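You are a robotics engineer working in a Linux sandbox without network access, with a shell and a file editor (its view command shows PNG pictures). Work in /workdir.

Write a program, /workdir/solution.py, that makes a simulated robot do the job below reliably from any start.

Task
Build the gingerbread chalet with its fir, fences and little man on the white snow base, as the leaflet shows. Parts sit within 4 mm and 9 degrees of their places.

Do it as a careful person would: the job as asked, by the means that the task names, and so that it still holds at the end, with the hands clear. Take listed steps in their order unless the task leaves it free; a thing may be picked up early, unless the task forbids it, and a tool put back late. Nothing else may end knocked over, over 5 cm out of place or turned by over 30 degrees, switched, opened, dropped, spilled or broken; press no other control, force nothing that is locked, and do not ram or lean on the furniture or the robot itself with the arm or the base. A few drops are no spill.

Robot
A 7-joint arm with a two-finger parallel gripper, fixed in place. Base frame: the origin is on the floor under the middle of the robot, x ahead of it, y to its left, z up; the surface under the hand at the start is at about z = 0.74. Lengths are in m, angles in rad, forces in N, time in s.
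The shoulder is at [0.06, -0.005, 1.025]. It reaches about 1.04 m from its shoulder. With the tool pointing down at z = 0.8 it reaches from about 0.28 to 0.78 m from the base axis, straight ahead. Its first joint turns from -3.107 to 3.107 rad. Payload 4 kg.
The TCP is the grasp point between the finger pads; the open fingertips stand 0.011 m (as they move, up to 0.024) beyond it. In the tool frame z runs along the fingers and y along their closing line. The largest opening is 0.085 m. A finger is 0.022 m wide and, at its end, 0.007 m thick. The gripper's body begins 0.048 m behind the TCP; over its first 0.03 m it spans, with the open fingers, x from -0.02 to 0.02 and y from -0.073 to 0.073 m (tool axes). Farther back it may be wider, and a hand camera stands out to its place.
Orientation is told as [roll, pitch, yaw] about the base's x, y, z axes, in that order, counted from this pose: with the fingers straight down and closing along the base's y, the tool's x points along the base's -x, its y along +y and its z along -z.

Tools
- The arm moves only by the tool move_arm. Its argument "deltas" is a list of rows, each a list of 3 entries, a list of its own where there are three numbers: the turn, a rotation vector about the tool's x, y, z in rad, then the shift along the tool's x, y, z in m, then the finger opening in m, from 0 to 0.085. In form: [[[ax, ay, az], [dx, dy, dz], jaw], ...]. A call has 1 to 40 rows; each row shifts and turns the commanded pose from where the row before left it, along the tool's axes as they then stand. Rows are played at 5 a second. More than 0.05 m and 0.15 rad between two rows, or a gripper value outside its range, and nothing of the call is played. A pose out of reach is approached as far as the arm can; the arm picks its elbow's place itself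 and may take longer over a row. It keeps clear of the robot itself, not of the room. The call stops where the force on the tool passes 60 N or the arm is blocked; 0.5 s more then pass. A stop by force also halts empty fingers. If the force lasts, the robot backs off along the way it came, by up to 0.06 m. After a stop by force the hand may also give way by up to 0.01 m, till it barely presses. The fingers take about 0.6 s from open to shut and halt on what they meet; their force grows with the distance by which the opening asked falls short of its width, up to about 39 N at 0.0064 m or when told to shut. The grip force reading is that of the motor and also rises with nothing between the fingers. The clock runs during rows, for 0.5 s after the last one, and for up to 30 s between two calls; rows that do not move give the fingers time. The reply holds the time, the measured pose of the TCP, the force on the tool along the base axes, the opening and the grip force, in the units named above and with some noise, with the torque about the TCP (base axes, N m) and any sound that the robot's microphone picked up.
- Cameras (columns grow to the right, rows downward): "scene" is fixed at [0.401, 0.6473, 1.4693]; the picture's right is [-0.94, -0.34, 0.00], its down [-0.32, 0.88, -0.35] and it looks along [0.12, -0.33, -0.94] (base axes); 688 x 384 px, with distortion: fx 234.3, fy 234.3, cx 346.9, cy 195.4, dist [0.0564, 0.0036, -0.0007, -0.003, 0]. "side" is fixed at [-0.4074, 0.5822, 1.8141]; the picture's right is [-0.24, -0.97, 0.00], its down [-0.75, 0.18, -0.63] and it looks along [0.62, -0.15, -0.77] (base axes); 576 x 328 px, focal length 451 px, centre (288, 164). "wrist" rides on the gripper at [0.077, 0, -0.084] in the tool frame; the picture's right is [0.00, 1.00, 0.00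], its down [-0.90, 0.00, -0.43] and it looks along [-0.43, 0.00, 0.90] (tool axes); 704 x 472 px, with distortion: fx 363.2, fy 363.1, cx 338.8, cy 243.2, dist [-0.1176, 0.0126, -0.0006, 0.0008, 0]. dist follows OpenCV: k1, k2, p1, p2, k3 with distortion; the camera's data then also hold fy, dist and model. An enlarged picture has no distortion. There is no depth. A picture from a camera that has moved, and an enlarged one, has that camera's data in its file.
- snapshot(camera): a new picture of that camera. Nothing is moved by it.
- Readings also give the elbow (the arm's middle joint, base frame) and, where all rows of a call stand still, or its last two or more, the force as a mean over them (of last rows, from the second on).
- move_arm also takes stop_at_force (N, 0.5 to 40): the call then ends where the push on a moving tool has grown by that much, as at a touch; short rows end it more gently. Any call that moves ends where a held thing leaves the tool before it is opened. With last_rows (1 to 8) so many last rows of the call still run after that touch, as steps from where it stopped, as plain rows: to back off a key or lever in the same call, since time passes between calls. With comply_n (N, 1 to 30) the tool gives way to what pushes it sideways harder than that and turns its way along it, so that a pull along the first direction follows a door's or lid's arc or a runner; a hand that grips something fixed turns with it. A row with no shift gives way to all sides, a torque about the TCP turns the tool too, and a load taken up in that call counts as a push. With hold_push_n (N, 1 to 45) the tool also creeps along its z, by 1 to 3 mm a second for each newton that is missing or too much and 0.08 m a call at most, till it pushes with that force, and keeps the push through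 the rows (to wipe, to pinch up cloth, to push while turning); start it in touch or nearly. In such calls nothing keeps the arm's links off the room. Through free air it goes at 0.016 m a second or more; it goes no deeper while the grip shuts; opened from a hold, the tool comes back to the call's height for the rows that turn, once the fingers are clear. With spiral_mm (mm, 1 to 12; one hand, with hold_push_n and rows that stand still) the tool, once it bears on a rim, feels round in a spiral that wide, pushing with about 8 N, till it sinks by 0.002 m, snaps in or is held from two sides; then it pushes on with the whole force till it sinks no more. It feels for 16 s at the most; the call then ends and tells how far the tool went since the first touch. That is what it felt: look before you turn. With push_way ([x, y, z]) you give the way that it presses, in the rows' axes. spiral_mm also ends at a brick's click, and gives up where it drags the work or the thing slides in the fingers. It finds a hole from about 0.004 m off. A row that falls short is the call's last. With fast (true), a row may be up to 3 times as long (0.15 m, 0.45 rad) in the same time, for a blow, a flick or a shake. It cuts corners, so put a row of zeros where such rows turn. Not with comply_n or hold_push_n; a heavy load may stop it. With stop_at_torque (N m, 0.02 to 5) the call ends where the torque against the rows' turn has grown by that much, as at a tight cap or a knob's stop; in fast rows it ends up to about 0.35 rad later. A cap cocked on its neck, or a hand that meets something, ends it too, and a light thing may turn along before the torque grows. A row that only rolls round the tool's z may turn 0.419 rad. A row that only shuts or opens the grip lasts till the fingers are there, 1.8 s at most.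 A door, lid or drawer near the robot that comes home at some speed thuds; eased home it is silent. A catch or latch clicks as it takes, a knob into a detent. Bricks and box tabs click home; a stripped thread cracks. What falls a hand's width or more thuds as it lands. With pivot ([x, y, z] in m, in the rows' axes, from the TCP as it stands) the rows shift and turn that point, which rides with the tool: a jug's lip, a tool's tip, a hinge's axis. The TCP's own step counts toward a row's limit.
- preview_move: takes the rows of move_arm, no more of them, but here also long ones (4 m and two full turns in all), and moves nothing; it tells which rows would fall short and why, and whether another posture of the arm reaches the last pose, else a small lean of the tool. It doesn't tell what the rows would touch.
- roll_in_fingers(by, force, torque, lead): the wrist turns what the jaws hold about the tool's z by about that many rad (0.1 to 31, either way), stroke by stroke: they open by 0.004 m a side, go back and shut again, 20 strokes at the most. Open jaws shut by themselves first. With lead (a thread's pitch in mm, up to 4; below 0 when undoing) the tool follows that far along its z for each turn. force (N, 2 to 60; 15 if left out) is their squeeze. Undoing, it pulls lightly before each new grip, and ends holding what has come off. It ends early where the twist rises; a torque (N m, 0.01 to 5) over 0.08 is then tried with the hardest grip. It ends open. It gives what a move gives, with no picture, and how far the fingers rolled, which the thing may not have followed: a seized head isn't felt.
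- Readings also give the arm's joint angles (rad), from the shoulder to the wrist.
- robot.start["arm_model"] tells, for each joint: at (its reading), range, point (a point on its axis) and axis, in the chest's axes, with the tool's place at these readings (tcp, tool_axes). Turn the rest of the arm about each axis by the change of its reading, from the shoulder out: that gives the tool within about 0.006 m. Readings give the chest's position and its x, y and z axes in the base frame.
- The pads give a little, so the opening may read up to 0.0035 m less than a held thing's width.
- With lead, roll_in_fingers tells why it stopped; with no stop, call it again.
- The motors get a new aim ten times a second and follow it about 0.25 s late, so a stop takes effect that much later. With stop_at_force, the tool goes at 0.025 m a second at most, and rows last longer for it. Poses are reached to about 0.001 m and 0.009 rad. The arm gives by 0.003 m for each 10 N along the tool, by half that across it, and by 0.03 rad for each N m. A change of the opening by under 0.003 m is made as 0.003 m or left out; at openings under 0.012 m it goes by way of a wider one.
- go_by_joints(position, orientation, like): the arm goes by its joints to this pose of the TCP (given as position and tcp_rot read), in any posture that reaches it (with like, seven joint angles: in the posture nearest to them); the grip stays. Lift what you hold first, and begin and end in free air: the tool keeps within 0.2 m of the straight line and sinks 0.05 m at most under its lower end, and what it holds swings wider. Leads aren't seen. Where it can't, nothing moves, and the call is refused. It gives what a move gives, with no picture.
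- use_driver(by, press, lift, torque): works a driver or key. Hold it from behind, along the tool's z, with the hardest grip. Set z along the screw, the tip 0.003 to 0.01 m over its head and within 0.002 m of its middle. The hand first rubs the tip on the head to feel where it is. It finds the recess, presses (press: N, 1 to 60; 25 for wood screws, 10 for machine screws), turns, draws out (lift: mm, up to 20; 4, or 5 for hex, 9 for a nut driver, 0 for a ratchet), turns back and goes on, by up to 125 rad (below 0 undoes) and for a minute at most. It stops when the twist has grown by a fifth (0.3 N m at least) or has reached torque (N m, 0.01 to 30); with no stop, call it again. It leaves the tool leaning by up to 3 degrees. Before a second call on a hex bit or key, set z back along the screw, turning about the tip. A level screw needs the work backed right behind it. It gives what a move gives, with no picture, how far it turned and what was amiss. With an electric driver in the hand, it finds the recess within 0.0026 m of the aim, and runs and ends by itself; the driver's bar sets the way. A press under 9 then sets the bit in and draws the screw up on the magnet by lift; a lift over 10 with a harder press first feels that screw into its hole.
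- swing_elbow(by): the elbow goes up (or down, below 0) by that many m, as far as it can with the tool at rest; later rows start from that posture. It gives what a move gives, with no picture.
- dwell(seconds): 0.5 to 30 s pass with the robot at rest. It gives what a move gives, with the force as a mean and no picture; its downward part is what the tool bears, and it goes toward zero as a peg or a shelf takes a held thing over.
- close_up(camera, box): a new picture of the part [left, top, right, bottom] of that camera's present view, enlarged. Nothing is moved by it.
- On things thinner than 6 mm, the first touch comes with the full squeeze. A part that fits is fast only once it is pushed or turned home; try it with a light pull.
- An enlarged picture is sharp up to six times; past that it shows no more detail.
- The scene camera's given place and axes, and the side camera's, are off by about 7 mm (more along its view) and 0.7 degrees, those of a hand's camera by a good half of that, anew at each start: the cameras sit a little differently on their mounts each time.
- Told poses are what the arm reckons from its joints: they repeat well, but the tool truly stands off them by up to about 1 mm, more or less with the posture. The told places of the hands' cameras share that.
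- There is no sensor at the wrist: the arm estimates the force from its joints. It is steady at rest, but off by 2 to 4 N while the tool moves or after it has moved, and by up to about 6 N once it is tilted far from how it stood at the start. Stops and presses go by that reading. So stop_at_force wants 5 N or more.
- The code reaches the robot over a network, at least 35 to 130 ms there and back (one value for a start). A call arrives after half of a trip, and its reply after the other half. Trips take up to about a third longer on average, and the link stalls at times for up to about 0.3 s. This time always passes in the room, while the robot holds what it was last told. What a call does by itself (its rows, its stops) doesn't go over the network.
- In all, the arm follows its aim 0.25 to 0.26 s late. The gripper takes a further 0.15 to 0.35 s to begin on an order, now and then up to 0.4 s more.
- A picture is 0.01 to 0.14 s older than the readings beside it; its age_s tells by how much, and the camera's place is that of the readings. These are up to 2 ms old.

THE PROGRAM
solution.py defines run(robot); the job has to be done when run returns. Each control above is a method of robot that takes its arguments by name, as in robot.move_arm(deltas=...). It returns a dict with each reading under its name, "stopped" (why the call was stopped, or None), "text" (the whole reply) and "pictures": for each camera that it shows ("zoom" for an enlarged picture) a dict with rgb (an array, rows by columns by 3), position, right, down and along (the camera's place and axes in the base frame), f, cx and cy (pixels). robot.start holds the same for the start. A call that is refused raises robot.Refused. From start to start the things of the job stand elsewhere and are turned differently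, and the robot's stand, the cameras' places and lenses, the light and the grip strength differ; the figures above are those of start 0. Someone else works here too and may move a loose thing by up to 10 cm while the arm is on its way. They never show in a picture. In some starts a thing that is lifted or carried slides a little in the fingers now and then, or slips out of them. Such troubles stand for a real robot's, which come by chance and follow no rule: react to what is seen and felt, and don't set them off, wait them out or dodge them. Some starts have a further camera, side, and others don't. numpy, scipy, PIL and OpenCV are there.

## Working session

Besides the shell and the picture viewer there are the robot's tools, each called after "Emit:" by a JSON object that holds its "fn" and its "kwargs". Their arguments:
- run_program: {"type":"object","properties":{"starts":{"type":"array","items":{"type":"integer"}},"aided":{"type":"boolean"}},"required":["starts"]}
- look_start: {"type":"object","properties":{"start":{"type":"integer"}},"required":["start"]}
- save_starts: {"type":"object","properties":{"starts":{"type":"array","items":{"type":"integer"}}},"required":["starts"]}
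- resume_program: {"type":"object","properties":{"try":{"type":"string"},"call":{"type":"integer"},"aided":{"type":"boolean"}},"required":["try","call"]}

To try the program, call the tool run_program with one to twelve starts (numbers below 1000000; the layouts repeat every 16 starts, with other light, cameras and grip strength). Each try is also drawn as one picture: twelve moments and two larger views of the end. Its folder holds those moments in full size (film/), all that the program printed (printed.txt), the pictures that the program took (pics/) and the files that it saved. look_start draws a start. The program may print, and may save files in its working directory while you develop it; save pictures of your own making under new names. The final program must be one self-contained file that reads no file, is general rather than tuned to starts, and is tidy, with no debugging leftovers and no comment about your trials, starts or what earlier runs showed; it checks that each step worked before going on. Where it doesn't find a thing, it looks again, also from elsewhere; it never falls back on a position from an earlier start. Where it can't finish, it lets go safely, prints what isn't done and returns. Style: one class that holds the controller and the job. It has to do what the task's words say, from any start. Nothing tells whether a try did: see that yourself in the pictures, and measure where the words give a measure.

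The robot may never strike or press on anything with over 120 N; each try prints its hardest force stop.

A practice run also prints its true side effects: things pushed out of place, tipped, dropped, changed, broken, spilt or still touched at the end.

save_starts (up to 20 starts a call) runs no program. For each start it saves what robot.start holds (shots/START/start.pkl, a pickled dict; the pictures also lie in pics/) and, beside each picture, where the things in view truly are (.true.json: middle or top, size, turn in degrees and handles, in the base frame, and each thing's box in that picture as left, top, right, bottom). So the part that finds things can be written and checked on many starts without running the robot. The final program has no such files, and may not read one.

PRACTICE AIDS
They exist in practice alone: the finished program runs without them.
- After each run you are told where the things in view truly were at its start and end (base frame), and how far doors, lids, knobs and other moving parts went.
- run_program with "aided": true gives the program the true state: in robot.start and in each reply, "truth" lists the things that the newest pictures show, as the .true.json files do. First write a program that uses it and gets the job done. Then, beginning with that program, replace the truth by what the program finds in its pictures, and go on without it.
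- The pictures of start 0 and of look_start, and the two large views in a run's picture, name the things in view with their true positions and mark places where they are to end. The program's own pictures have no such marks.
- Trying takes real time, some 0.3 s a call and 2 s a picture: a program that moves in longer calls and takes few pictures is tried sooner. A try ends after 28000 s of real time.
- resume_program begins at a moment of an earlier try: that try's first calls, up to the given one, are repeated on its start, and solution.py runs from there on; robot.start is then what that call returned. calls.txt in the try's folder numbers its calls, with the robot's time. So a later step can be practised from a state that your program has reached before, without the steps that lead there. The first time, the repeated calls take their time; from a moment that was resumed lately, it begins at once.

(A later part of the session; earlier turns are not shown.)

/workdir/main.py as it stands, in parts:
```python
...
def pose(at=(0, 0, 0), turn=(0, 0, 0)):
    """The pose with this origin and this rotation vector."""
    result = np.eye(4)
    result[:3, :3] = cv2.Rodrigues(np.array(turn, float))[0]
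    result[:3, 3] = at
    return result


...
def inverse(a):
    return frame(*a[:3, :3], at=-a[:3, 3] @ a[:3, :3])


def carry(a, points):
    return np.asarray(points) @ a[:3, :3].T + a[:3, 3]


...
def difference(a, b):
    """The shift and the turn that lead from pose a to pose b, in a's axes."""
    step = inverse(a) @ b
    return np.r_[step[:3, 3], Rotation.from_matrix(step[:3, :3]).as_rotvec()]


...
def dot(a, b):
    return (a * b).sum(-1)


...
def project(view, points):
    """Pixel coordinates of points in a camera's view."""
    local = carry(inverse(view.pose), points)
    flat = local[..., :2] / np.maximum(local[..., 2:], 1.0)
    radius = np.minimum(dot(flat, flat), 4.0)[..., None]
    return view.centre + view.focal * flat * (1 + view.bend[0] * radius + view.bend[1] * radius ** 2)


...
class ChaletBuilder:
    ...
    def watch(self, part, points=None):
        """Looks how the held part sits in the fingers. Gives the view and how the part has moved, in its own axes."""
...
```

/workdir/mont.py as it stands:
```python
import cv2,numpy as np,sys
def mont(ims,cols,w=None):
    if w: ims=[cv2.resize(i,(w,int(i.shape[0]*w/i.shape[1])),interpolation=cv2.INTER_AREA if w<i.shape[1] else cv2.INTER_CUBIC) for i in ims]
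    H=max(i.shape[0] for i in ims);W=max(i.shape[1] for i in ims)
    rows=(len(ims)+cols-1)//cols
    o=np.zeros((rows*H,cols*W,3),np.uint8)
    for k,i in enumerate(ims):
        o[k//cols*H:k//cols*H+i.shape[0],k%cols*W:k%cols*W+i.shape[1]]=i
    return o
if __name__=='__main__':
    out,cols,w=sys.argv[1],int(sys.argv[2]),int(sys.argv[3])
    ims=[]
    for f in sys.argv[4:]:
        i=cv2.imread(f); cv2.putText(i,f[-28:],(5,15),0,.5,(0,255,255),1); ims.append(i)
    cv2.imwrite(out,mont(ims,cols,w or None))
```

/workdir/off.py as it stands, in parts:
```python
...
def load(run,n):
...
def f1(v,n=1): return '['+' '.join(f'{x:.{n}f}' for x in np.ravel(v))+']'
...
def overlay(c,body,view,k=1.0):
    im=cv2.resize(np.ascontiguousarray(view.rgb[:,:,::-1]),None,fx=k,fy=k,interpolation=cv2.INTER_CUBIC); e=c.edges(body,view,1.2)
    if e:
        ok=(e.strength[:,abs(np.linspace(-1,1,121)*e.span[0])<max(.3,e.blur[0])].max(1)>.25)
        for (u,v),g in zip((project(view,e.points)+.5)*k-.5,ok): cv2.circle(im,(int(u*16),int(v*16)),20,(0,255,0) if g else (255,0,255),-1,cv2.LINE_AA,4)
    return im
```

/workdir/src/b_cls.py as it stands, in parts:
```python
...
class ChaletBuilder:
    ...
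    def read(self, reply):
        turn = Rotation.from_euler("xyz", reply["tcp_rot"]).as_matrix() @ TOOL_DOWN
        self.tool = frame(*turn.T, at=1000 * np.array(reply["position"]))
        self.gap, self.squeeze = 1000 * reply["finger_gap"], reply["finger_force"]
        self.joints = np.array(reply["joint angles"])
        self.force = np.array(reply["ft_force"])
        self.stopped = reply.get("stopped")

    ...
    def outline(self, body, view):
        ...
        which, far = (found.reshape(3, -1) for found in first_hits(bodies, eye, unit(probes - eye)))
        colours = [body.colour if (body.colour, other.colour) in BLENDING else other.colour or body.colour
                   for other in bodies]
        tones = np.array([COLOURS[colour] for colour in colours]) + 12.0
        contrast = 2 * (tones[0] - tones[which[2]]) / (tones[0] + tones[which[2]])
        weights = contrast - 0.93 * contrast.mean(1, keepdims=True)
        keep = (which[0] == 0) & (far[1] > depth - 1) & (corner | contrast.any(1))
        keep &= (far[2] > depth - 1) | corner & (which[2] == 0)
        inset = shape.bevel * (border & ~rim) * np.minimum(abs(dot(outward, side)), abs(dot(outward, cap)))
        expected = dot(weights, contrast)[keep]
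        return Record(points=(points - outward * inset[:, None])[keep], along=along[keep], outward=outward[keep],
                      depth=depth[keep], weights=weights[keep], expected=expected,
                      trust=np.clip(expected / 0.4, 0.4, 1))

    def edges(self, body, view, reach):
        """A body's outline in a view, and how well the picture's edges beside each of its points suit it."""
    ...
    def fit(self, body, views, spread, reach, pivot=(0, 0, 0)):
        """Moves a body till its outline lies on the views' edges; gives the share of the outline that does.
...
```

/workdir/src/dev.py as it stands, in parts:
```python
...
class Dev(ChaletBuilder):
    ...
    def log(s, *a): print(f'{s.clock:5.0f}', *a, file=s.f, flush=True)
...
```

```bash
cd /workdir; cat src/dev.py; cat mk.py; cat off.py; cat t9.py; cat t10.py; cat src/exp1.py src/exp2.py; ls runs | tail -20; du -sh runs; df -h /workdir
```

```text
import pickle, time, traceback
STOP_AFTER = None; START = 0
def f1(v, n=1): return '[' + ' '.join(f'{x:.{n}f}' for x in np.ravel(v)) + ']'
def d6(a, b):
    d = difference(a, b); return f1(d[:3], 2) + f1(d[3:] * 1000, 0)
def overlay(c, body, view):
    im = np.ascontiguousarray(view.rgb[:, :, ::-1]); e = c.edges(body, view, 1.2)
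    if e:
        ok = (e.strength[:, abs(np.linspace(-1, 1, 121) * e.span[0]) < max(.3, e.blur[0])].max(1) > .25)
        for (u, v), g in zip(project(view, e.points), ok):
            cv2.circle(im, (int(u * 16), int(v * 16)), 24, (0, 255, 0) if g else (255, 0, 255), -1, cv2.LINE_AA, 4)
    return im
class Resumed:
    def __init__(s, robot):
        first = pickle.load(open(f'/workdir/shots/{START}/start.pkl', 'rb'))
        s.robot = robot; s.start = {**first, **robot.start, 'pictures': first['pictures']}
        s.wrist = robot.snapshot(camera='wrist'); s.start['pictures'] = {**first['pictures'], **s.wrist['pictures']}
    def __getattr__(s, n): return getattr(s.robot, n)
NAMES = dict(gable='gable', wall='wall', door='door', roof='roof', candy='candy', lower_fir='split top', upper_fir='split foot', fence='fence', man='man')
class Spy:
    def __init__(s, robot): s.robot = robot
    def close_up(s, **k): s.last = s.robot.close_up(**k); return s.last
    def __getattr__(s, n): return getattr(s.robot, n)
class Dev(ChaletBuilder):
    def __init__(s, robot):
        s.f = open('log.txt', 'w'); s.nfit = s.nlook = 0; s.clock = 0; s.truth = {}; s.ncall = -1; s.t0 = time.time()
        if 'arm_model' not in robot.start or 'wrist' not in robot.start.get('pictures', {}):
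            robot = Resumed(robot)
        s.told(robot.start) if robot.start.get('truth') and not setattr(s, 'held', None) else None
        super().__init__(Spy(robot))
    def log(s, *a): print(f'{s.clock:5.0f}', *a, file=s.f, flush=True)
    def read(s, r):
        super().read(r); s.clock = r['clock']; s.reply = r; s.see(r)
        t = r.get('text', '')
        if r.get('stopped') and 'as much as was asked' not in r['stopped'] or r.get('sound') or 'sound' in t.lower() or 'heard' in t.lower(): s.log('TEXT', r.get('stopped'), '|', r.get('sound'), [l for l in t.split('\n') if 'sound' in l.lower() or 'heard' in l.lower()])
    def see(s, r): s.ncall += 1
    def told(s, r):
        things = r.get('truth') or []
        if isinstance(things, dict): things = things.get('things', [])
        for t in things:
            at = 1000 * np.array(t.get('centre') or t.get('middle')); seen = s.truth.setdefault(t['name'], [])
            if s.held and NAMES[s.held.kind] in t['name']:
                mid = carry(s.tool @ inverse(s.held.grip), s.held.shape.middle)
                if np.linalg.norm(at - mid) < 25:
                    s.log('   TRUE held off', f1((at - mid) @ (s.tool @ inverse(s.held.grip))[:3, :3]), 'in tool', f1(carry(inverse(s.tool), at)), t['yaw'], t['tilt']); continue
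            if not any(np.linalg.norm(at - p) < 2.5 for p in seen):
                if s.nlook > 0: s.log('   TRUE new', t['name'], f1(at, 0), t.get('yaw'), t.get('tilt'))
                seen.append(at)
    def view_of(s, picture, where=None):
        v = ChaletBuilder.view_of(picture, where); v.rgb = np.asarray(picture['rgb']); return v
    def look(s, points=None):
        v = super().look(points); s.ncall += 1; s.nlook += 1; v.n = s.nlook; s.told(s.robot.last)
        cv2.imwrite(f'L{v.n:03d}.png', v.rgb[:, :, ::-1]); return v
    def follow(s, path, jaw=None, step=35.0, rest=0, **o):
        ok = super().follow(path, jaw, step, rest, **o)
        if not ok or VERBOSE:
            s.log(f' mv c{s.ncall}', ok, f1(s.tool[:3, 3]), 'err', (f1(s.tool[:3, 3] - path[-1][:3, 3]) + f1(1000 * difference(path[-1], s.tool)[3:], 0)) if path else '', 'F', f1(s.force), f'gap {s.gap:.1f}', s.reply.get('finger_force'), o)
        return ok
    def state(s):
        return dict(board=s.board and s.board.pose, base=s.base and s.base.pose, parts=[(p.pose, p.place, p.lost, p.grip) for p in s.parts], rails=[r.pose for r in s.rails], mount=s.mount, balance=s.balance, held=([k for k, p in enumerate(s.parts) if p is s.held] + [None])[0])
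    def restore(s, path):
        st = pickle.load(open(path, 'rb'))['state']; s.mount = st['mount']; s.balance = st.get('balance', s.balance)
        s.board = solid(BOARD, st['board'], 'board'); s.base = solid(BASE, st['base'], 'snow'); s.lay_out()
        for p, (a, b, c, d) in zip(s.parts, st['parts']): p.pose, p.place, p.lost, p.grip = a, b, c, d
    def fit(s, body, views, spread, reach, pivot=(0, 0, 0)):
        name = 'base' if body is s.base else 'board' if body is s.board else body.kind
        who = name if name in ('base', 'board') else [k for k, p in enumerate(s.parts) if p is body][0]
        s.nfit += 1; before = body.pose
        pickle.dump(dict(state=s.state(), who=who, spread=spread, reach=reach, pivot=pivot, views=[dict(n=v.n, pose=v.pose, focal=v.focal, centre=v.centre, tool=v.tool, gap=s.gap) for v in views]), open(f'F{s.nfit:03d}.pk', 'wb'))
        r = super().fit(body, views, spread, reach, pivot)
        n = sum(len(e.points) for e in (s.edges(body, v, 1.2) for v in views) if e)
        s.log(f'fit{s.nfit} L{[v.n for v in views]} {name}{"*" if body is s.held else ""} {r:.2f}/{n}', d6(before, body.pose))
        if views: cv2.imwrite(f'F{s.nfit:03d}.jpg', overlay(s, body, views[0]))
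        return r
    def filled(s, body, views):
        r = super().filled(body, views); s.log(f'  filled {r:.2f}'); return r
    def calibrate(s):
        m = s.mount; super().calibrate(); s.log('mount', d6(m, s.mount), 'base', f1(s.base.pose[:3, 3]), 'balance', f1(s.balance, 2))
    def settle(s, target, within):
        n = s.ncall; r = super().settle(target, within); s.log(' settle', s.ncall - n, f1(s.tool[:3, 3] - target[:3, 3]), f1(1000 * difference(target, s.tool)[3:], 0), 'F', f1(s.force)); return r
    def grasp(s, part, width):
        s.gr = []; r = super().grasp(part, width); s.log(' grasp', r, *s.gr); return r
    def set_jaw(s, jaw):
        super().set_jaw(jaw); s.gr = getattr(s, 'gr', []) + [f'{s.gap:.1f}/{s.squeeze:.1f}'] * int(s.squeeze > .3)
    def thread(s, part, goal, tight):
        s.log(f' THREAD c{s.ncall}', tight.height); r = super().thread(part, goal, tight); s.log(' THREAD ->', r); return r
    def watch(s, part, points=None):
        r = super().watch(part, points); s.log(f' watch', d6(np.eye(4), r[1]), 'F', f1(s.force), f'{s.gap:.1f}/{s.squeeze:.1f}'); return r
    def went_in(s, part, goal, path):
        r = super().went_in(part, goal, path)
        now = inverse(goal.seat) @ s.tool @ inverse(part.grip) @ inverse(goal.stance)
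        s.log(' went_in', r, d6(np.eye(4), now)); return r
    def find_at(s, part, where):
        r = super().find_at(part, where); s.log(f'FIND c{s.ncall}', part.kind, r, f'{s.apart(part, where):.2f}', d6(where, part.pose)); return r
    def pick(s, part, plan, sure):
        g = plan.grip; s.log(f'PICK c{s.ncall}', part.kind, f1(g[:3, 3], 0), f1(g[:3, 2], 2), f1(g[:3, 0], 2), f'cost {plan.cost:.2f}', plan.goal.place is not None, f'real {time.time() - s.t0:.0f}')
        r = super().pick(part, plan, sure); s.log('PICK ->', r); return r
    def put(s, part, goal):
        s.log(f'PUT c{s.ncall}', part.kind, goal.place is not None); r = super().put(part, goal); s.log('PUT ->', r)
        if STOP_AFTER == part.kind: raise KeyboardInterrupt
        return r
    def bring(s, part, place):
        r = super().bring(part, place); s.log(f'BRING c{s.ncall}', part.kind, r); return r
VERBOSE = False
def run(robot):
    c = Dev(robot)
    try: c.build()
    except KeyboardInterrupt: pass
    except Exception: c.log(traceback.format_exc()); print(traceback.format_exc()[-600:])
    c.log('END', f'real {time.time() - c.t0:.0f}')
import sys
main=''.join(open('src/'+f).read() for f in ('a_geo.py','b_cls.py','c_job.py'))
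open('main.py','w').write(main)
extra=''.join(open('src/'+f+'.py').read() for f in sys.argv[1:])
open('solution.py','w').write(main+extra)
import pickle,sys,cv2,numpy as np
import main
from main import *
from mont import mont
class R:
    def __init__(s,n=0): s.start=pickle.load(open(f'shots/{n}/start.pkl','rb'))
def load(run,n):
    d=pickle.load(open(f'runs/{run}/F{n:03d}.pk','rb')); st=d['state']
    c=ChaletBuilder(R()); c.mount=st['mount']; c.balance=st.get('balance',c.balance)
    c.base=solid(BASE,st['base'],'snow')
    if st['board'] is not None:
        c.board=solid(BOARD,st['board'],'board'); c.lay_out()
        for p,(a,b,l,g) in zip(c.parts,st['parts']): p.pose,p.place,p.lost,p.grip=a,b,l,g
    views=[]
    for v in d['views']:
        rgb=cv2.imread(f"runs/{run}/L{v['n']:03d}.png")[:,:,::-1]
        w=c.view_of(dict(rgb=rgb,f=v['focal'],cx=v['centre'][0]+.5,cy=v['centre'][1]+.5),v['pose']); w.rgb=rgb; w.tool=v['tool']; w.gap=v['gap']; w.hand=hand(v['tool'],v['gap'],False); views.append(w)
    body=c.base if d['who']=='base' else c.board if d['who']=='board' else c.parts[d['who']]
    if st.get('held') is not None: c.held=c.parts[st['held']]
    return c,body,views,d
def wire(view,bodies,k=1.5,im=None):
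    if im is None: im=cv2.resize(np.ascontiguousarray(view.rgb[:,:,::-1]),None,fx=k,fy=k,interpolation=cv2.INTER_CUBIC)
    for body in bodies:
        s=body.shape
        for loop in s.loops:
            for z,col in ((s.low[2],(255,255,0)),(s.high[2],(0,255,255))):
                p=(project(view,carry(body.pose,np.c_[loop,np.full(len(loop),z)]))+.5)*k-.5
                cv2.polylines(im,[np.int32(p*16)],True,col,1,cv2.LINE_AA,4)
    return im
def f1(v,n=1): return '['+' '.join(f'{x:.{n}f}' for x in np.ravel(v))+']'
def d6(a,b):
    d=difference(a,b); return f1(d[:3],2)+f1(d[3:]*1000,0)
def overlay(c,body,view,k=1.0):
    im=cv2.resize(np.ascontiguousarray(view.rgb[:,:,::-1]),None,fx=k,fy=k,interpolation=cv2.INTER_CUBIC); e=c.edges(body,view,1.2)
    if e:
        ok=(e.strength[:,abs(np.linspace(-1,1,121)*e.span[0])<max(.3,e.blur[0])].max(1)>.25)
        for (u,v),g in zip((project(view,e.points)+.5)*k-.5,ok): cv2.circle(im,(int(u*16),int(v*16)),20,(0,255,0) if g else (255,0,255),-1,cv2.LINE_AA,4)
    return im
from off import *
import re,os
run=sys.argv[1]; only=sys.argv[2:] 
if os.environ.get('SIDE'): main.SIDE=float(os.environ['SIDE'])
first=None; lastL=None
rng=np.random.default_rng(1); errs=[]
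for line in open(f'runs/{run}/log.txt'):
    if 'PICK c' in line: first=None
    m=re.search(r'fit(\d+) L\[(\d+)\] (\w+)\*',line)
    if not m or m[2]==lastL or (only and m[3] not in only): continue
    lastL=m[2]
    c,b,views,d=load(run,int(m[1])); v=views[0]
    if first is None: first=b.grip
    c.tool=v.tool; c.look=lambda p=None: v
    sup=[]; fit=c.fit
    def f2(*a): r=fit(*a); sup.append(r); return r
    c.fit=f2
    b.grip=first; _,mo=c.watch(b); res=[]; s0=f1(sup,2)
    ref=b.grip; up=b.pose[2,:3]
    for k in range(3):
        closing=np.argmax(abs(first[:3,1])); 
        sh=rng.normal(size=3)*.7+up*rng.normal()*3; tu=np.zeros(3); tu[closing]=rng.normal()*.04
        if k==0: sh=up*-3; tu*=0
        sh[closing]=0
        piv=pose(first[:3,3]); b.grip=piv@pose(sh,tu)@inverse(piv)@first; g0=b.grip
        c.watch(b); cs=b.shape.corners
        e0=np.linalg.norm(carry(ref@inverse(g0),cs)-cs,axis=1).max(); e1=np.linalg.norm(carry(ref@inverse(b.grip),cs)-cs,axis=1).max()
        res.append(f'{e0:.1f}>{e1:.1f}'); errs.append(e1)
    print(m[1],m[3],s0,d6(np.eye(4),mo),*res)
errs=np.array(errs); print((errs>1.5).sum(),(errs>3).sum(),len(errs))
from off import *
run=sys.argv[1]; ims=[]
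for n in map(int,sys.argv[2:]):
    c,b,views,d=load(run,n); v=views[0]
    p=project(v,carry(b.pose,b.shape.corners)); lo=np.clip(p.min(0)-25,0,v.size).astype(int); hi=np.clip(p.max(0)+25,0,v.size).astype(int)
    im=v.rgb[lo[1]:hi[1],lo[0]:hi[0],::-1]; k=700/im.shape[0]; im=cv2.resize(im,None,fx=k,fy=k,interpolation=cv2.INTER_CUBIC)[:700]
    if im.shape[1]>330: m=im.shape[1]//2; im=im[:,m-165:m+165]
    im=np.ascontiguousarray(im); cv2.putText(im,str(n),(3,20),0,.7,(0,255,255),2); ims.append(np.pad(im,((0,700-im.shape[0]),(0,3),(0,0))))
cv2.imwrite('v/a.jpg',np.hstack(ims))

def run(robot):
    c = Dev(robot); c.restore('/workdir/runs/010_start0/F009.pk'); c.survey = lambda: True
    try: c.build()
    except KeyboardInterrupt: pass
    except Exception: c.log(traceback.format_exc()); print(traceback.format_exc()[-600:])
    c.log('END', f'real {time.time() - c.t0:.0f}')

START = 3
def run(robot):
    c = Dev(robot); c.adrift = False; rng = np.random.default_rng(0)
    def series(name, n, opening, ask=9.2, pause=lambda: 0):
        seen = []
        for k in range(n):
            c.set_jaw(10 + opening()); g = c.gap; time.sleep(pause()); c.set_jaw(ask); seen.append(f'{g:.1f}>{c.squeeze:.1f}')
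        print(name, *seen, file=c.f, flush=True)
    series('fixed', 16, lambda: 5)
    series('sleep', 16, lambda: 5, pause=lambda: rng.uniform(0, .3))
    series('random', 30, lambda: rng.uniform(3.5, 9))
    for o in (3, 4, 4.5, 5.5, 6, 7, 8, 10): series(f'o{o}', 10, lambda: o)
    series('ask9.1', 20, lambda: rng.uniform(3.5, 9), 9.1)
010_start0
011_start0
012_start0
013_start0
014_start0
015_start0
016_start0
017_start0
018_start0
019_start0
020_start0
021_start0
022_start0
023_start0
024_start0
025_start0
026_start1
026_start2
026_start3
027_start3
1.2G	runs
Filesystem      Size  Used Avail Use% Mounted on
/dev/vda        252G  2.6G   79G   4% /
```

```bash
cd /workdir; for r in 026_start1 026_start2 026_start3; do echo == $r; grep -E "TRUE new" runs/$r/log.txt | cut -c1-110 | head -40; done; ls runs/026_start1 | grep -v '^[FL][0-9]'
```

```text
== 026_start1
   12    TRUE new chalet leaflet [803 539 873] -49.0 0
  132    TRUE new gingerbread gable [610 404 819] 136.0 0
  192    TRUE new gingerbread gable [554 346 819] 136.0 0
  243    TRUE new gingerbread wall [553 403 795] -135.0 0
  334    TRUE new gingerbread wall [612 348 795] -134.0 0
  401    TRUE new chocolate door [544 336 793] -44.0 0
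  484    TRUE new gingerbread roof [560 397 847] -134.0 45
  644    TRUE new gingerbread roof [404 606 810] -129.0 90
  727    TRUE new gingerbread roof [604 353 847] 46.0 45
  764    TRUE new candy stick [582 375 880] 136.0 90
  830    TRUE new fir half with a split top [662 303 804] -44.0 0
  919    TRUE new fir half with a split foot [663 302 813] 46.0 0
  981    TRUE new white chocolate fence [477 337 786] -44.0 0
 1051    TRUE new white chocolate fence [546 270 786] -44.0 0
 1101    TRUE new gingerbread man [603 242 801] -44.0 0
== 026_start2
   20    TRUE new chalet leaflet [797 -40 873] -92.0 0
  156    TRUE new gingerbread gable [515 -91 819] 171.0 0
  251    TRUE new gingerbread gable [502 -170 819] 170.0 0
  338    TRUE new gingerbread wall [549 -135 795] 81.0 0
  404    TRUE new gingerbread wall [470 -124 795] 81.0 0
  471    TRUE new chocolate door [517 -77 793] 171.0 0
  578    TRUE new gingerbread roof [540 -136 847] 81.0 45
  651    TRUE new gingerbread roof [575 203 810] -95.0 90
  740    TRUE new gingerbread roof [478 -127 847] -99.0 45
  835    TRUE new fir half with a split top [401 -118 804] -9.0 0
  892    TRUE new fir half with a split foot [401 -118 813] -99.0 0
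  961    TRUE new white chocolate fence [572 -40 786] 171.0 0
 1023    TRUE new white chocolate fence [478 -24 786] 171.0 0
 1082    TRUE new gingerbread man [414 -34 801] 171.0 0
== 026_start3
   14    TRUE new chalet board [517 391 752] -46.0 0
   14    TRUE new chalet leaflet [714 640 873] -55.0 0
  117    TRUE new gingerbread gable [610 347 819] -129.0 0
  327    TRUE new gingerbread gable [548 397 819] 52.0 0
  560    TRUE new gingerbread wall [604 404 795] 141.0 0
  844    TRUE new gingerbread wall [554 341 795] 141.0 0
  899    TRUE new chocolate door [537 406 793] -129.0 0
  964    TRUE new gingerbread roof [599 396 847] 141.0 45
 1076    TRUE new gingerbread roof [327 487 810] -7.0 90
 1152    TRUE new gingerbread roof [559 347 847] -39.0 45
 1218    TRUE new candy stick [579 372 880] -130.0 90
 1272    TRUE new fir half with a split top [515 285 804] 51.0 0
 1353    TRUE new fir half with a split foot [516 285 813] -38.0 0
 1415    TRUE new white chocolate fence [531 472 786] -129.0 0
 1478    TRUE new white chocolate fence [471 398 786] -128.0 0
 1527    TRUE new gingerbread man [449 338 801] -129.0 0
calls.txt
film
film.png
log.txt
pics
printed.txt
solution.py
```

```bash
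cd /workdir; sed -n '/PICK c/,$p' runs/026_start2/log.txt | head -90 | cut -c1-150
```

```text
   73 PICK c49 gable [0 87 0] [0.00 -1.00 0.00] [-1.00 0.00 0.00] cost 0.01 True real 57
   80 fit9 L[10] gable 0.81/92 [1.20 0.02 -0.19][-2 2 -0]
   80   filled 0.94
   84  settle 0 [-0.2 -0.2 -0.3] [-0 2 2] F [0.3 0.6 0.8]
   98  grasp True 10.1/0.9 9.7/3.5
   99 PICK -> True
   99 PUT c70 gable True
  111    TRUE held off [0.8 0.2 -0.1] in tool [-0.5 0.1 33.3] 171.0 0
  111 fit10 L[11] gable* 0.55/106 [-0.00 0.00 0.11][1 3 0]
  111 fit11 L[11] gable* 0.45/99 [1.37 0.29 0.00][-0 0 15]
  111 fit12 L[11] gable* 0.59/113 [1.44 -0.65 -0.00][0 -0 2]
  111  watch [1.37 0.29 0.11][1 3 15] F [0.0 -0.1 -0.2] 9.7/4.0
  111 fit13 L[11] base 1.00/538 [-0.07 -0.09 -0.40][-0 -0 -0]
  113    TRUE held off [0.5 0.4 -0.7] in tool [-0.8 0.5 32.8] 171.0 1
  113 fit14 L[12] gable* 0.62/99 [0.00 -0.00 -0.07][0 2 0]
  113 fit15 L[12] gable* 0.69/97 [0.19 0.48 0.00][-0 0 4]
  113  watch [0.19 0.48 -0.07][0 2 4] F [-0.6 -0.4 0.8] 9.7/3.2
  113 fit16 L[12] base 0.98/510 [0.07 0.07 -0.07][-0 -0 0]
  113  THREAD c77 12.0
  115  settle 0 [0.4 -0.5 0.0] [-0 1 -4] F [0.2 0.3 -0.9]
  121    TRUE held off [0.1 -0.3 -0.4] in tool [-0.4 0.2 33.1] 171.0 1
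  121 fit17 L[13] gable* 0.62/97 [0.00 0.00 -0.01][-0 3 0]
  121 fit18 L[13] gable* 0.69/95 [0.67 0.22 0.00][-0 0 7]
  121  watch [0.68 0.22 -0.01][-0 3 7] F [0.9 0.2 -0.9] 9.7/3.9
  121  went_in True [1.06 8.66 -0.29][-0 6 8]
  121  THREAD -> True
  122    TRUE held off [0.9 0.1 -0.4] in tool [-1.4 0.3 32.4] 171.0 0
  122 fit19 L[14] gable* 0.65/90 [0.00 -0.00 -0.30][4 2 0]
  122 fit20 L[14] gable* 0.76/81 [3.23 -0.89 -0.00][0 -0 28]
  122  watch [3.23 -0.89 -0.30][4 2 28] F [1.0 0.2 1.4] 9.7/3.6
  122  went_in False [2.71 0.06 -0.49][2 2 26]
  124 PUT -> False
  124 PUT c83 gable True
  125    TRUE held off [-1.9 0.4 -0.3] in tool [-0.4 0.3 33.1] 171.0 3
  125 fit21 L[15] gable* 0.85/86 [-0.00 -0.00 -0.06][0 -1 -0]
  125 fit22 L[15] gable* 0.59/94 [-0.61 -0.31 0.00][-0 0 -13]
  125 fit23 L[15] gable* 0.75/103 [-3.29 0.61 0.00][-0 0 -38]
  125  watch [-0.61 -0.31 -0.06][0 -1 -13] F [0.2 -0.1 0.1] 9.7/3.1
  125 fit24 L[15] base 0.98/521 [0.08 0.18 -0.12][-0 -0 0]
  127    TRUE held off [-1.4 0.4 -0.9] in tool [-0.9 0.9 33.4] 171.0 2
  127 fit25 L[16] gable* 0.85/94 [-0.00 0.00 0.04][-0 -0 -0]
  127 fit26 L[16] gable* 0.56/98 [-0.18 -0.18 0.00][-0 -0 -5]
  127  watch [-0.18 -0.18 0.04][-0 -0 -5] F [-0.5 0.2 0.2] 9.7/3.6
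  127 fit27 L[16] base 0.97/490 [-0.05 -0.46 -0.01][-0 -0 -1]
  127  THREAD c87 12.0
  129  settle 0 [0.1 -0.4 0.2] [-1 3 -2] F [-0.6 0.0 -0.2]
  135    TRUE held off [-2.1 1.2 -0.2] in tool [-0.3 0.2 32.8] 171.0 4
  135 fit28 L[17] gable* 0.84/97 [-0.00 -0.00 0.06][0 -0 -0]
  135 fit29 L[17] gable* 0.87/123 [-4.48 0.87 -0.00][0 -0 -52]
  135  watch [-4.48 0.87 0.06][0 -0 -52] F [-0.7 0.4 0.2] 9.7/4.0
  135  went_in False [-4.91 9.96 -0.12][-0 2 -53]
  136    TRUE held off [-0.6 -0.4 -0.1] in tool [-0.1 0.1 33.5] 171.0 4
  136 fit30 L[18] gable* 0.81/123 [0.00 0.00 -0.65][7 -2 -0]
  136 fit31 L[18] gable* 0.85/124 [0.05 0.00 -0.00][0 -0 -0]
  136  watch [0.05 0.00 -0.65][7 -2 -0] F [-0.2 0.5 -1.5] 9.7/4.3
  136 fit32 L[18] base 0.96/490 [0.15 0.25 0.08][-0 -0 -0]
  142  settle 4 [-0.2 0.5 -0.2] [-2 1 1] F [0.1 0.1 -0.4]
  147    TRUE held off [0.3 0.0 0.1] in tool [-1.1 0.1 33.1] 171.0 1
  147 fit33 L[19] gable* 0.85/124 [0.00 0.00 0.09][-1 0 0]
  147 fit34 L[19] gable* 0.84/124 [-0.14 0.25 -0.00][0 -0 -1]
  147  watch [-0.14 0.25 0.09][-1 0 -1] F [-0.1 1.1 -0.8] 9.7/4.1
  147  went_in True [-0.09 9.37 -0.73][1 1 -1]
  147  THREAD -> True
  149    TRUE held off [-0.0 -0.3 0.1] in tool [-0.7 0.1 33.2] 171.0 1
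  149 fit35 L[20] gable* 0.78/118 [0.00 0.00 0.25][-3 1 -0]
  149 fit36 L[20] gable* 0.58/115 [0.99 -0.34 -0.00][0 -0 9]
  149 fit37 L[20] gable* 0.61/112 [1.64 -0.62 -0.00][0 -0 13]
  149  watch [0.99 -0.34 0.25][-3 1 9] F [0.0 0.4 2.2] 9.7/3.7
  149  went_in True [1.31 1.13 -0.45][-2 2 8]
  149 PUT -> True
  156    TRUE new gingerbread gable [515 -91 819] 171.0 0
  156 fit38 L[21] gable 0.89/130 [0.30 -0.36 -0.53][2 5 -1]
  156   filled 0.87
  156 FIND c108 gable True 0.17 [0.30 -0.36 -0.53][2 5 -1]
  156 BRING c108 gable True
  156 PICK c108 gable [0 87 0] [0.00 -1.00 0.00] [-1.00 0.00 0.00] cost 0.01 True real 163
  164 fit39 L[22] gable 0.82/91 [1.10 0.02 -0.43][-2 1 -0]
  164   filled 0.94
  167  settle 0 [-0.0 -0.3 0.0] [-0 2 2] F [0.2 -0.6 2.1]
  182  grasp True 10.1/1.2 9.7/3.8
  183 PICK -> True
  183 PUT c129 gable True
  195    TRUE held off [0.6 0.5 -0.2] in tool [-0.7 0.2 33.0] 171.0 0
  195 fit40 L[23] gable* 0.60/109 [-0.00 0.00 0.21][1 4 -0]
  195 fit41 L[23] gable* 0.66/110 [0.70 1.05 -0.00][0 0 4]
  195  watch [0.70 1.05 0.20][1 4 4] F [0.1 0.0 0.1] 9.7/3.4
  195 fit42 L[23] base 0.99/340 [0.10 -0.31 0.10][-0 -0 -4]
  197    TRUE held off [0.5 -0.7 -1.2] in tool [-1.1 0.9 33.2] 171.0 0
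  197 fit43 L[24] gable* 0.63/110 [0.00 -0.00 -0.11][1 3 -0]
  197 fit44 L[24] gable* 0.73/111 [-0.08 0.06 -0.00][0 0 -2]
```

```bash
cd /workdir; python3 - <<'E'
from off import *
ims=[]
for n in (10,19,28):
    c,b,views,d=load('026_start2',n); v=views[0]
    c0,b0,_,_=load('026_start2',10)
    b.pose=v.tool@inverse(b0.grip)
    k=1.0
    im=overlay(c,b,v,k)
    raw=np.ascontiguousarray(v.rgb[:,:,::-1])
    p=project(v,carry(b.pose,b.shape.corners)); lo=np.clip(p.min(0)-25,0,v.size).astype(int); hi=np.clip(p.max(0)+25,0,v.size).astype(int)
    print(v.size,lo,hi,v.focal)
    for i in (raw,im):
        i=i[lo[1]:hi[1],lo[0]:hi[0]]; kk=900/i.shape[0]; i=cv2.resize(i,None,fx=kk,fy=kk,interpolation=cv2.INTER_CUBIC)[:900]
        ims.append(np.pad(i,((0,900-i.shape[0]),(0,3),(0,0))))
cv2.imwrite('v/a.jpg',np.hstack(ims))
E
```

```text
[704 474] [318  69] [415 455] 394.1
[704 474] [305   3] [411 454] 470.5
[704 474] [305   0] [412 454] 477.4
```

View /workdir/v/a.jpg

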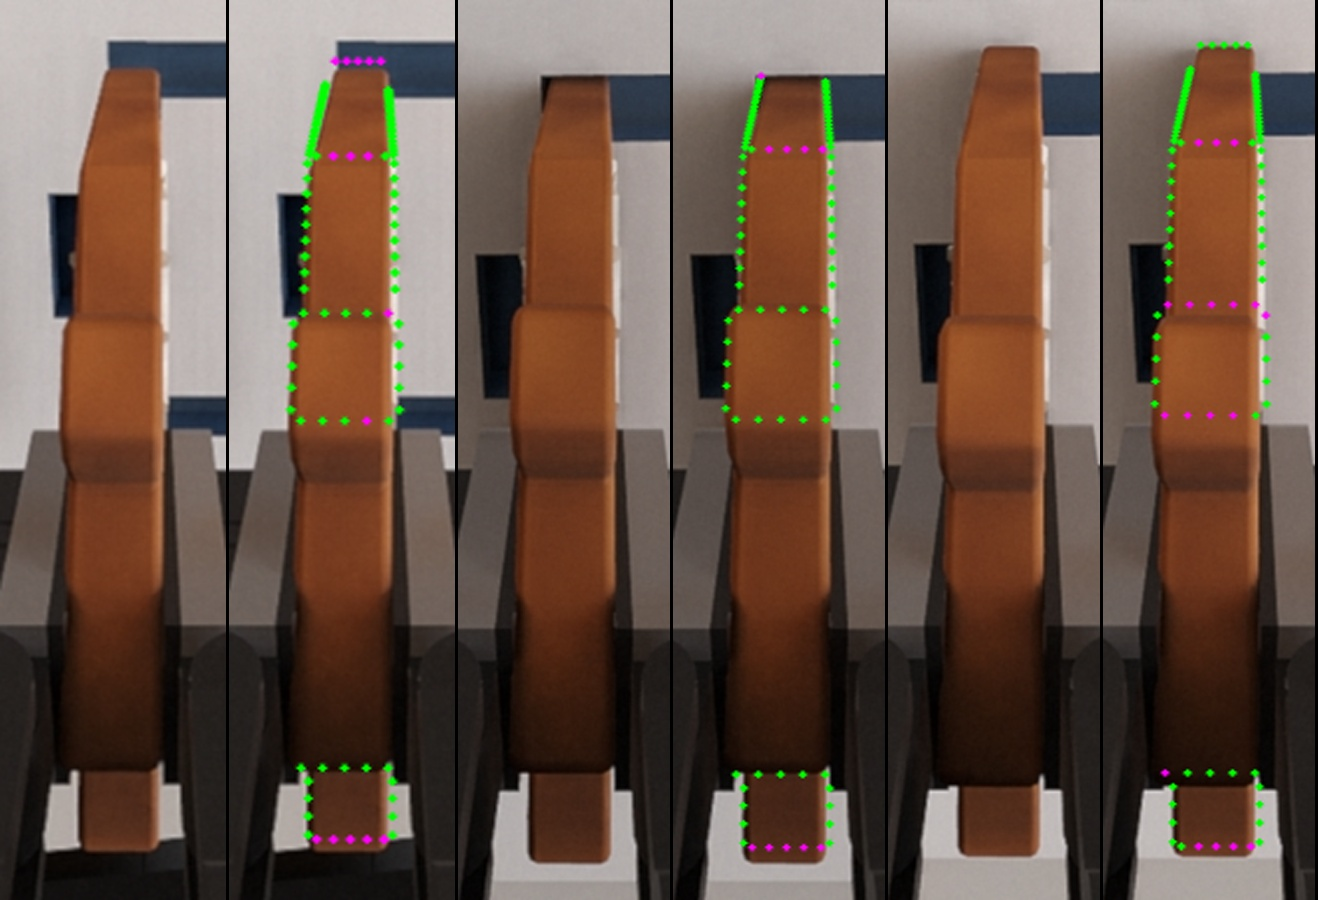

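```bash
cd /workdir; cp -r src src_bak5; python3 - <<'E'
import re
s=open('src/b_cls.py').read()
s=s.replace("""        inset = shape.bevel * (border & ~rim) * np.minimum(abs(dot(outward, side)), abs(dot(outward, cap)))
""","""        inset = shape.bevel * (border & ~rim) * np.minimum(abs(dot(outward, side)), abs(dot(outward, cap)))
        inset *= (1 - dot(side, cap)) ** 1.5
""")
open('src/b_cls.py','w').write(s)
E
python3 mk.py dev; cat > t12.py <<'E'
# residuals of z-edges of held parts at the pick-time grip
from off import *
import re
kind=sys.argv[1]
for run in sys.argv[2:]:
  first=None; lastL=None; true=''
  for line in open(f'runs/{run}/log.txt'):
    if 'PICK c' in line: first=None; cnt=0
    if 'TRUE held' in line: true=line.split('off')[1].split('in tool')[0]+line.split()[-1]
    m=re.search(r'fit(\d+) L\[(\d+)\] (\w+)\*',line)
    if not m or m[2]==lastL or m[3]!=kind: continue
    lastL=m[2]; cnt+=1
    if cnt>2: continue
    c,b,views,d=load(run,int(m[1])); v=views[0]
    if first is None: first=b.grip
    b.pose=v.tool@inverse(first)
    e=c.edges(b,v,3.0); loc=carry(inverse(b.pose),e.points); al=e.along@b.pose[:3,:3]
    z=abs(al[:,2])>.5; out=[]
    cam=carry(inverse(b.pose),v.pose[:3,3])
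    cs=np.vstack(b.shape.loops); idx=np.linalg.norm(loc[:,None,:2]-cs,axis=2).argmin(1)
    offs=np.linspace(-1,1,121)*e.span[0]
    for k in sorted(set(idx[z]),key=lambda k:-cs[k,0]*np.sign(cam[0])):
        s=e.strength[z&(idx==k)].mean(0); pk=[j for j in range(1,120) if s[j]>.2 and s[j]>=s[j-1] and s[j]>s[j+1]]
        out.append(f'({cs[k,0]*np.sign(cam[0]):.0f},{cs[k,1]:.0f}) '+','.join(f'{offs[j]:+.1f}/{s[j]:.1f}' for j in pk))
    print(run[-1],m[1],true,f1(cam,0),' '.join(out))
E
python3 t12.py gable 026_start1 026_start2 026_start3
```

```text
1 10  [0.4 -0.5 0.6] 0 [-74 166 -2] (45,62) +0.1/0.3,+2.9/0.2 (45,0) +0.5/0.3 (37,87) +0.2/0.8,+1.2/0.3 (29,94) +0.6/1.2,+3.2/0.4 (-0,107) -0.5/1.2,+1.4/0.8,+3.3/0.3 (-29,94) -0.1/1.0,+2.0/0.2
1 14  [0.1 -0.6 0.1] 0 [-74 166 -2] (45,62) -0.3/0.3,+3.0/0.2 (45,0)  (37,87) +0.1/0.9,+1.4/0.3 (29,94) +0.6/1.2,+3.1/0.3 (-0,107) -3.4/0.3,-0.6/1.2,+1.4/0.8 (-29,94) +0.0/0.9
1 24  [-0.2 -0.0 -0.2] 0 [-74 167 -2] (45,62) +0.0/0.3,+3.0/0.3 (45,0) +0.3/0.3 (37,87) +0.3/0.9 (29,94) -2.3/0.2,+0.5/1.2,+2.9/0.5 (-0,107) -0.7/1.2,+1.3/0.3,+3.3/0.2 (-29,94) +0.0/0.7
1 28  [0.4 -0.3 0.5] 1 [-74 167 -2] (45,62) -0.3/0.3,+2.9/0.2 (45,0) +0.1/0.3 (37,87) +0.4/0.9 (29,94) +0.5/1.3,+2.6/0.4 (-0,107) -0.7/1.0,+1.4/0.3,+2.9/0.3 (-29,94) +0.0/0.7
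2 10  [0.8 0.2 -0.1] 0 [-74 165 -2] (45,62) -0.9/0.4,+1.7/0.2,+3.4/0.3 (45,0) -1.3/0.4 (37,87) -0.7/0.9,+0.1/0.4,+1.4/0.2 (29,94) -1.6/0.2,+1.4/0.7,+3.4/0.3 (-0,107) -0.6/0.9,+0.3/2.2 (-29,94) 
2 14  [0.5 0.4 -0.7] 1 [-74 165 -2] (45,62) -2.0/0.2,-0.5/0.4,+1.7/0.3,+3.5/0.3 (45,0) -1.5/0.5 (37,87) -0.7/0.8,+0.1/0.4,+2.4/0.2 (29,94) +1.1/0.8,+3.3/0.3 (-0,107) -0.7/1.0,+0.3/2.3,+1.3/0.5 (-29,94) +0.7/0.7
2 40  [0.6 0.5 -0.2] 0 [-74 165 -2] (45,62) -2.1/0.3,-1.1/0.5,+0.5/0.3,+1.9/0.3 (45,0) -0.9/0.4 (37,87) -0.8/1.1 (29,94) +1.5/0.6,+3.3/0.3 (-0,107) +0.5/2.4,+3.6/0.4 (-29,94) +0.9/0.5
2 43  [0.5 -0.7 -1.2] 0 [-74 165 -2] (45,62) -1.3/0.4,-0.5/0.3,+1.9/0.3 (45,0) -0.8/0.3 (37,87) -0.8/0.9 (29,94) +0.9/0.6,+1.6/0.6,+3.4/0.4 (-0,107) +0.4/2.2,+2.2/0.2 (-29,94) +0.9/0.7
3 10  [1.0 0.3 0.0] 0 [-77 168 -0] (45,62) -1.3/0.4,-0.1/0.2,+1.5/0.3,+2.7/0.3,+3.2/0.3 (45,0) -0.8/0.4 (37,87) -0.9/1.0,+0.1/0.4 (29,94) +0.3/0.6,+1.4/0.5,+2.1/0.5 (-0,107) -0.6/0.2,+0.6/1.7 (-29,94) +1.0/0.9
3 13  [0.3 -1.6 -0.6] 0 [-77 168 -0] (45,62) -1.5/0.2,-0.3/0.2,+1.9/0.2,+3.4/0.3 (45,0) -0.8/0.3 (37,87) -0.8/0.9 (29,94) +0.3/0.6,+2.4/0.5 (-0,107) -0.6/0.3,+0.6/1.8,+3.5/0.2 (-29,94) +0.9/0.7
3 30  [-0.6 -0.8 0.3] 0 [91 154 0] (45,0) -0.1/0.4 (45,62) -1.9/0.3,+3.1/0.3 (37,87) -0.9/0.4,+1.0/1.0,+2.7/0.4 (29,94) +1.1/0.8,+3.3/1.3 (0,107) -1.9/0.2,-0.1/2.7,+2.0/1.9 (-29,94) -2.1/0.4,+0.3/0.4
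3 33  [-0.3 -0.8 0.3] 0 [91 154 0] (45,0) -0.1/0.4 (45,62) -1.9/0.3,-0.7/0.3,+0.6/0.2,+3.2/0.3 (37,87) -2.6/0.4,-0.7/0.4,+0.8/1.1,+3.1/0.3 (29,94) +1.2/0.8,+3.3/1.1 (0,107) -3.0/0.2,-1.7/0.3,-0.1/2.6,+2.0/1.9 (-29,94) -2.2/0.3,+0.4/0.4
```

```bash
cd /workdir; cat > t13.py <<'E'
# sequential replay of watch on logged pictures
from off import *
import re,os
from multiprocessing import Pool
def seqs(run):
    out=[]; lastL=None; true=None
    for line in open(f'runs/{run}/log.txt'):
        if 'PICK c' in line: out.append([])
        m=re.search(r'in tool \[(.*)\] (\S+) (\S+)',line)
        if m: true=(np.array(m[1].split(),float),m[3])
        m=re.search(r'fit(\d+) L\[(\d+)\] (\w+)\*',line)
        if m and m[2]!=lastL: lastL=m[2]; out[-1].append((int(m[1]),m[3],true)); true=None
    return [(run,s) for s in out if s]
def go(a):
    run,s=a; keep=None; res=[]; t0=None
    for n,kind,true in s:
        c,b,views,d=load(run,n); v=views[0]; c.tool=v.tool; c.look=lambda p=None: v
        if keep is None: first=b.grip; b.support=0.8; b.anchor=b.grip
        else: b.grip,b.support,b.anchor=keep
        _,mo=c.watch(b); keep=(b.grip,b.support,getattr(b,'anchor',None))
        cs=b.shape.corners; dy=abs((carry(mo,cs)-cs)@b.pose[2,:3]).max()
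        tot=first@inverse(b.grip); est=carry(inverse(b.grip),b.shape.middle)
        e=np.linalg.norm((est-true[0])[[0,2]]) if true else -1
        ang=1000*difference(np.eye(4),tot)[3+np.argmax(abs(first[:3,1]))]
        res.append(f'{n}:{dy:.1f}{"!" if dy>1.5 else ""}/{ang:.0f}/{b.support:.1f}'+(f'/E{e:.1f}' if e>1.7 else '')+(f'/t{true[1]}' if true and true[1] not in('0','1','45','44','46','90') else ''))
    return f'{run[-1]} {s[0][1]} '+' '.join(res)
if __name__=='__main__':
    kinds=os.environ.get('K','').split()
    jobs=[x for r in sys.argv[1:] for x in seqs(r) if not kinds or x[1][0][1] in kinds]
    with Pool(2) as p:
        for r in p.imap(go,jobs): print(r)
E
export OMP_NUM_THREADS=1; time python3 t13.py 026_start1 026_start2 026_start3
```

```text
1 gable 10:0.4/-5/0.7 14:0.3/-3/0.4 18:0.3/-10/0.7 20:0.7/-17/0.5/E1.8
1 gable 24:0.1/-2/0.6 28:0.3/3/0.7 31:0.3/7/0.7 33:0.6/15/0.6
1 wall 37:1.1/20/0.7 40:2.2!/10/0.9 43:0.7/8/0.9 45:1.5/4/1.0 47:0.1/7/0.9 49:0.0/6/0.8
1 wall 53:0.4/5/0.8 56:0.3/4/0.9 59:0.1/4/0.9 61:0.3/3/0.9 63:0.2/5/0.8 65:0.3/4/1.0
1 door 69:0.0/-0/0.0/E1.8 73:0.6/9/0.7 76:0.0/9/0.0/E1.8/t2 79:0.0/9/0.2/t2
1 roof 83:1.6!/-7/1.0/E1.8 87:0.2/-6/1.0 90:0.1/-6/1.0 92:0.4/-12/1.0
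1 roof 96:0.1/-1/0.9 98:0.0/-1/1.0 100:0.2/-4/0.9/t89 102:0.0/-5/0.8
1 roof 106:1.5/-14/1.0/E1.8 108:0.1/-15/1.0 110:0.5/-23/1.0/t91 112:0.0/-23/1.0
1 roof 116:2.5!/-24/0.5/E1.8 120:0.5/-27/0.7/E2.7 123:0.9/-32/0.9/E2.4 125:0.8/-33/0.4/E2.1
1 candy 130:0.2/-3/0.5 134:0.3/-1/0.6 137:0.1/-0/0.5
1 lower_fir 143:0.4/5/0.8 146:0.1/4/0.8 149:0.2/4/0.9 151:0.0/4/0.9
1 upper_fir 157:0.5/5/1.0 160:0.1/6/0.9 163:0.1/8/1.0 165:0.1/10/1.0 167:0.1/7/1.0/E1.7 169:0.1/4/0.9
1 fence 173:0.3/6/0.8 176:0.3/20/0.9 179:0.4/24/0.5/t2 182:0.3/21/0.8
1 fence 186:0.6/-16/0.9 189:0.1/-30/1.0 192:0.8/-24/0.5/t4 195:0.0/-23/0.7/t4
1 man 199:0.4/-2/0.9 202:0.1/3/0.9 205:0.3/8/0.6 208:0.3/17/0.6
2 gable 10:1.2/16/0.5 14:0.2/18/0.7 17:0.4/25/0.7 19:2.0!/50/0.8/E1.7 21:2.1!/15/0.8/t3 25:0.1/15/0.9/t2 28:1.6!/-15/0.9/t4 30:0.3/-17/0.9/t4 33:0.2/-18/0.8 35:0.4/-14/0.6
2 gable 40:0.9/6/0.7 43:0.1/3/0.8 46:0.7/1/0.8 48:0.9/14/0.8 50:1.5/-10/0.7/t2 54:0.4/-8/0.8/t2 57:0.8/-12/0.8 60:0.3/-16/0.7 64:1.7!/-48/0.8/t4 66:0.3/-52/0.7/t4 69:0.6/-40/0.7 71:0.7/-29/0.7
2 wall 78:0.8/-13/0.9 82:0.0/-13/0.9 85:0.1/-12/0.9 87:0.0/-12/0.9 89:0.4/-21/0.8 91:0.1/-21/1.0
2 wall 95:0.2/4/0.7 98:0.3/2/0.5 101:0.5/7/0.7 103:0.1/10/0.6 105:0.3/12/0.3 108:0.2/14/1.0
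2 door 112:0.0/-0/0.0 116:0.3/4/0.4 119:0.0/4/0.0 122:0.0/4/0.5
2 roof 132:0.6/-3/1.0 135:0.1/-4/0.9 138:0.1/-6/0.9 140:0.5/-7/0.9
2 roof 144:3.4!/24/1.0 146:0.1/25/1.0 148:2.0!/43/0.9/t91 150:0.2/44/0.9/t91 152:1.3/43/0.9 154:0.2/42/0.9
2 roof 158:2.3!/-26/0.6 161:0.7/-23/0.6 164:0.9/-18/0.9/E2.0 166:2.4!/1/0.8/E4.2
2 lower_fir 177:0.8/10/0.7 180:0.1/7/0.8 183:0.3/7/0.8 185:0.1/7/0.7
2 upper_fir 189:0.2/6/0.7 192:0.3/10/0.9 195:0.1/10/1.0 197:0.1/7/1.0 199:0.7/3/0.6 202:0.7/6/1.0
2 fence 206:0.6/-1/0.8 209:0.1/12/0.9 212:0.0/16/0.5 215:0.2/21/0.8
2 fence 219:0.4/4/0.8 222:0.2/19/0.9 225:0.5/-11/0.6 228:0.2/-2/0.8
2 man 232:0.5/5/0.9 235:0.1/4/0.8 238:0.3/6/0.6 241:1.0/-15/0.8
3 gable 10:1.4/9/0.7 13:0.1/11/0.7 16:0.8/16/0.6 18:0.3/13/0.6/E1.8
3 gable 30:0.4/-4/0.7 33:0.3/-9/0.7 36:0.5/-9/0.7 39:0.3/-5/0.7 43:1.2/10/0.6/t3 45:0.3/12/0.7/t3 48:0.3/9/0.4 51:0.3/2/0.6/E1.9
3 wall 59:1.0/-18/0.9 62:0.1/-18/0.9 65:0.1/-17/0.9 67:0.0/-17/0.9 69:1.7!/-9/0.6 72:0.1/-9/0.6 75:0.7/-14/0.8 77:1.4/-28/1.0
3 wall 87:0.8/-9/0.9 90:0.3/-11/0.9 93:0.1/-10/0.9 95:0.1/-11/0.9 97:0.4/-15/0.8 99:0.3/-13/1.0
3 door 103:0.0/0/0.0 107:0.4/7/0.6 110:0.0/7/0.0 113:0.0/7/0.0/t2
3 roof 121:0.7/-5/0.8 125:0.2/-6/0.6 129:0.1/-7/0.9 131:0.2/-7/1.0
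3 roof 141:0.6/-0/1.0 143:0.0/0/1.0 145:0.2/1/1.0/t91 147:0.4/0/1.0/t91
3 roof 151:2.9!/24/0.6/E1.7 155:0.1/24/0.8/E2.0 158:1.3/19/0.8 160:0.5/13/0.6
3 candy 171:0.9/6/0.9 174:0.4/7/0.8 177:0.4/9/1.0
3 lower_fir 183:1.1/12/0.7 186:0.0/12/0.7 189:0.3/13/0.7 191:0.5/22/0.7
3 upper_fir 195:0.4/1/0.9 198:0.0/-1/1.0 201:0.1/1/0.9 203:0.2/-5/1.0 205:0.2/-3/1.0 207:0.1/-4/0.9
3 fence 211:0.5/5/0.9 214:0.2/20/0.9 217:0.1/22/0.5 220:0.2/25/0.8
3 fence 224:0.3/-6/0.7 227:0.1/7/0.9 230:0.1/15/0.5 233:0.3/15/0.8
3 man 237:0.2/-0/0.6 241:0.3/2/0.9 244:0.4/1/0.5 247:0.7/-23/0.9
real	0m11.272s
user	0m21.367s
sys	0m0.567s
```

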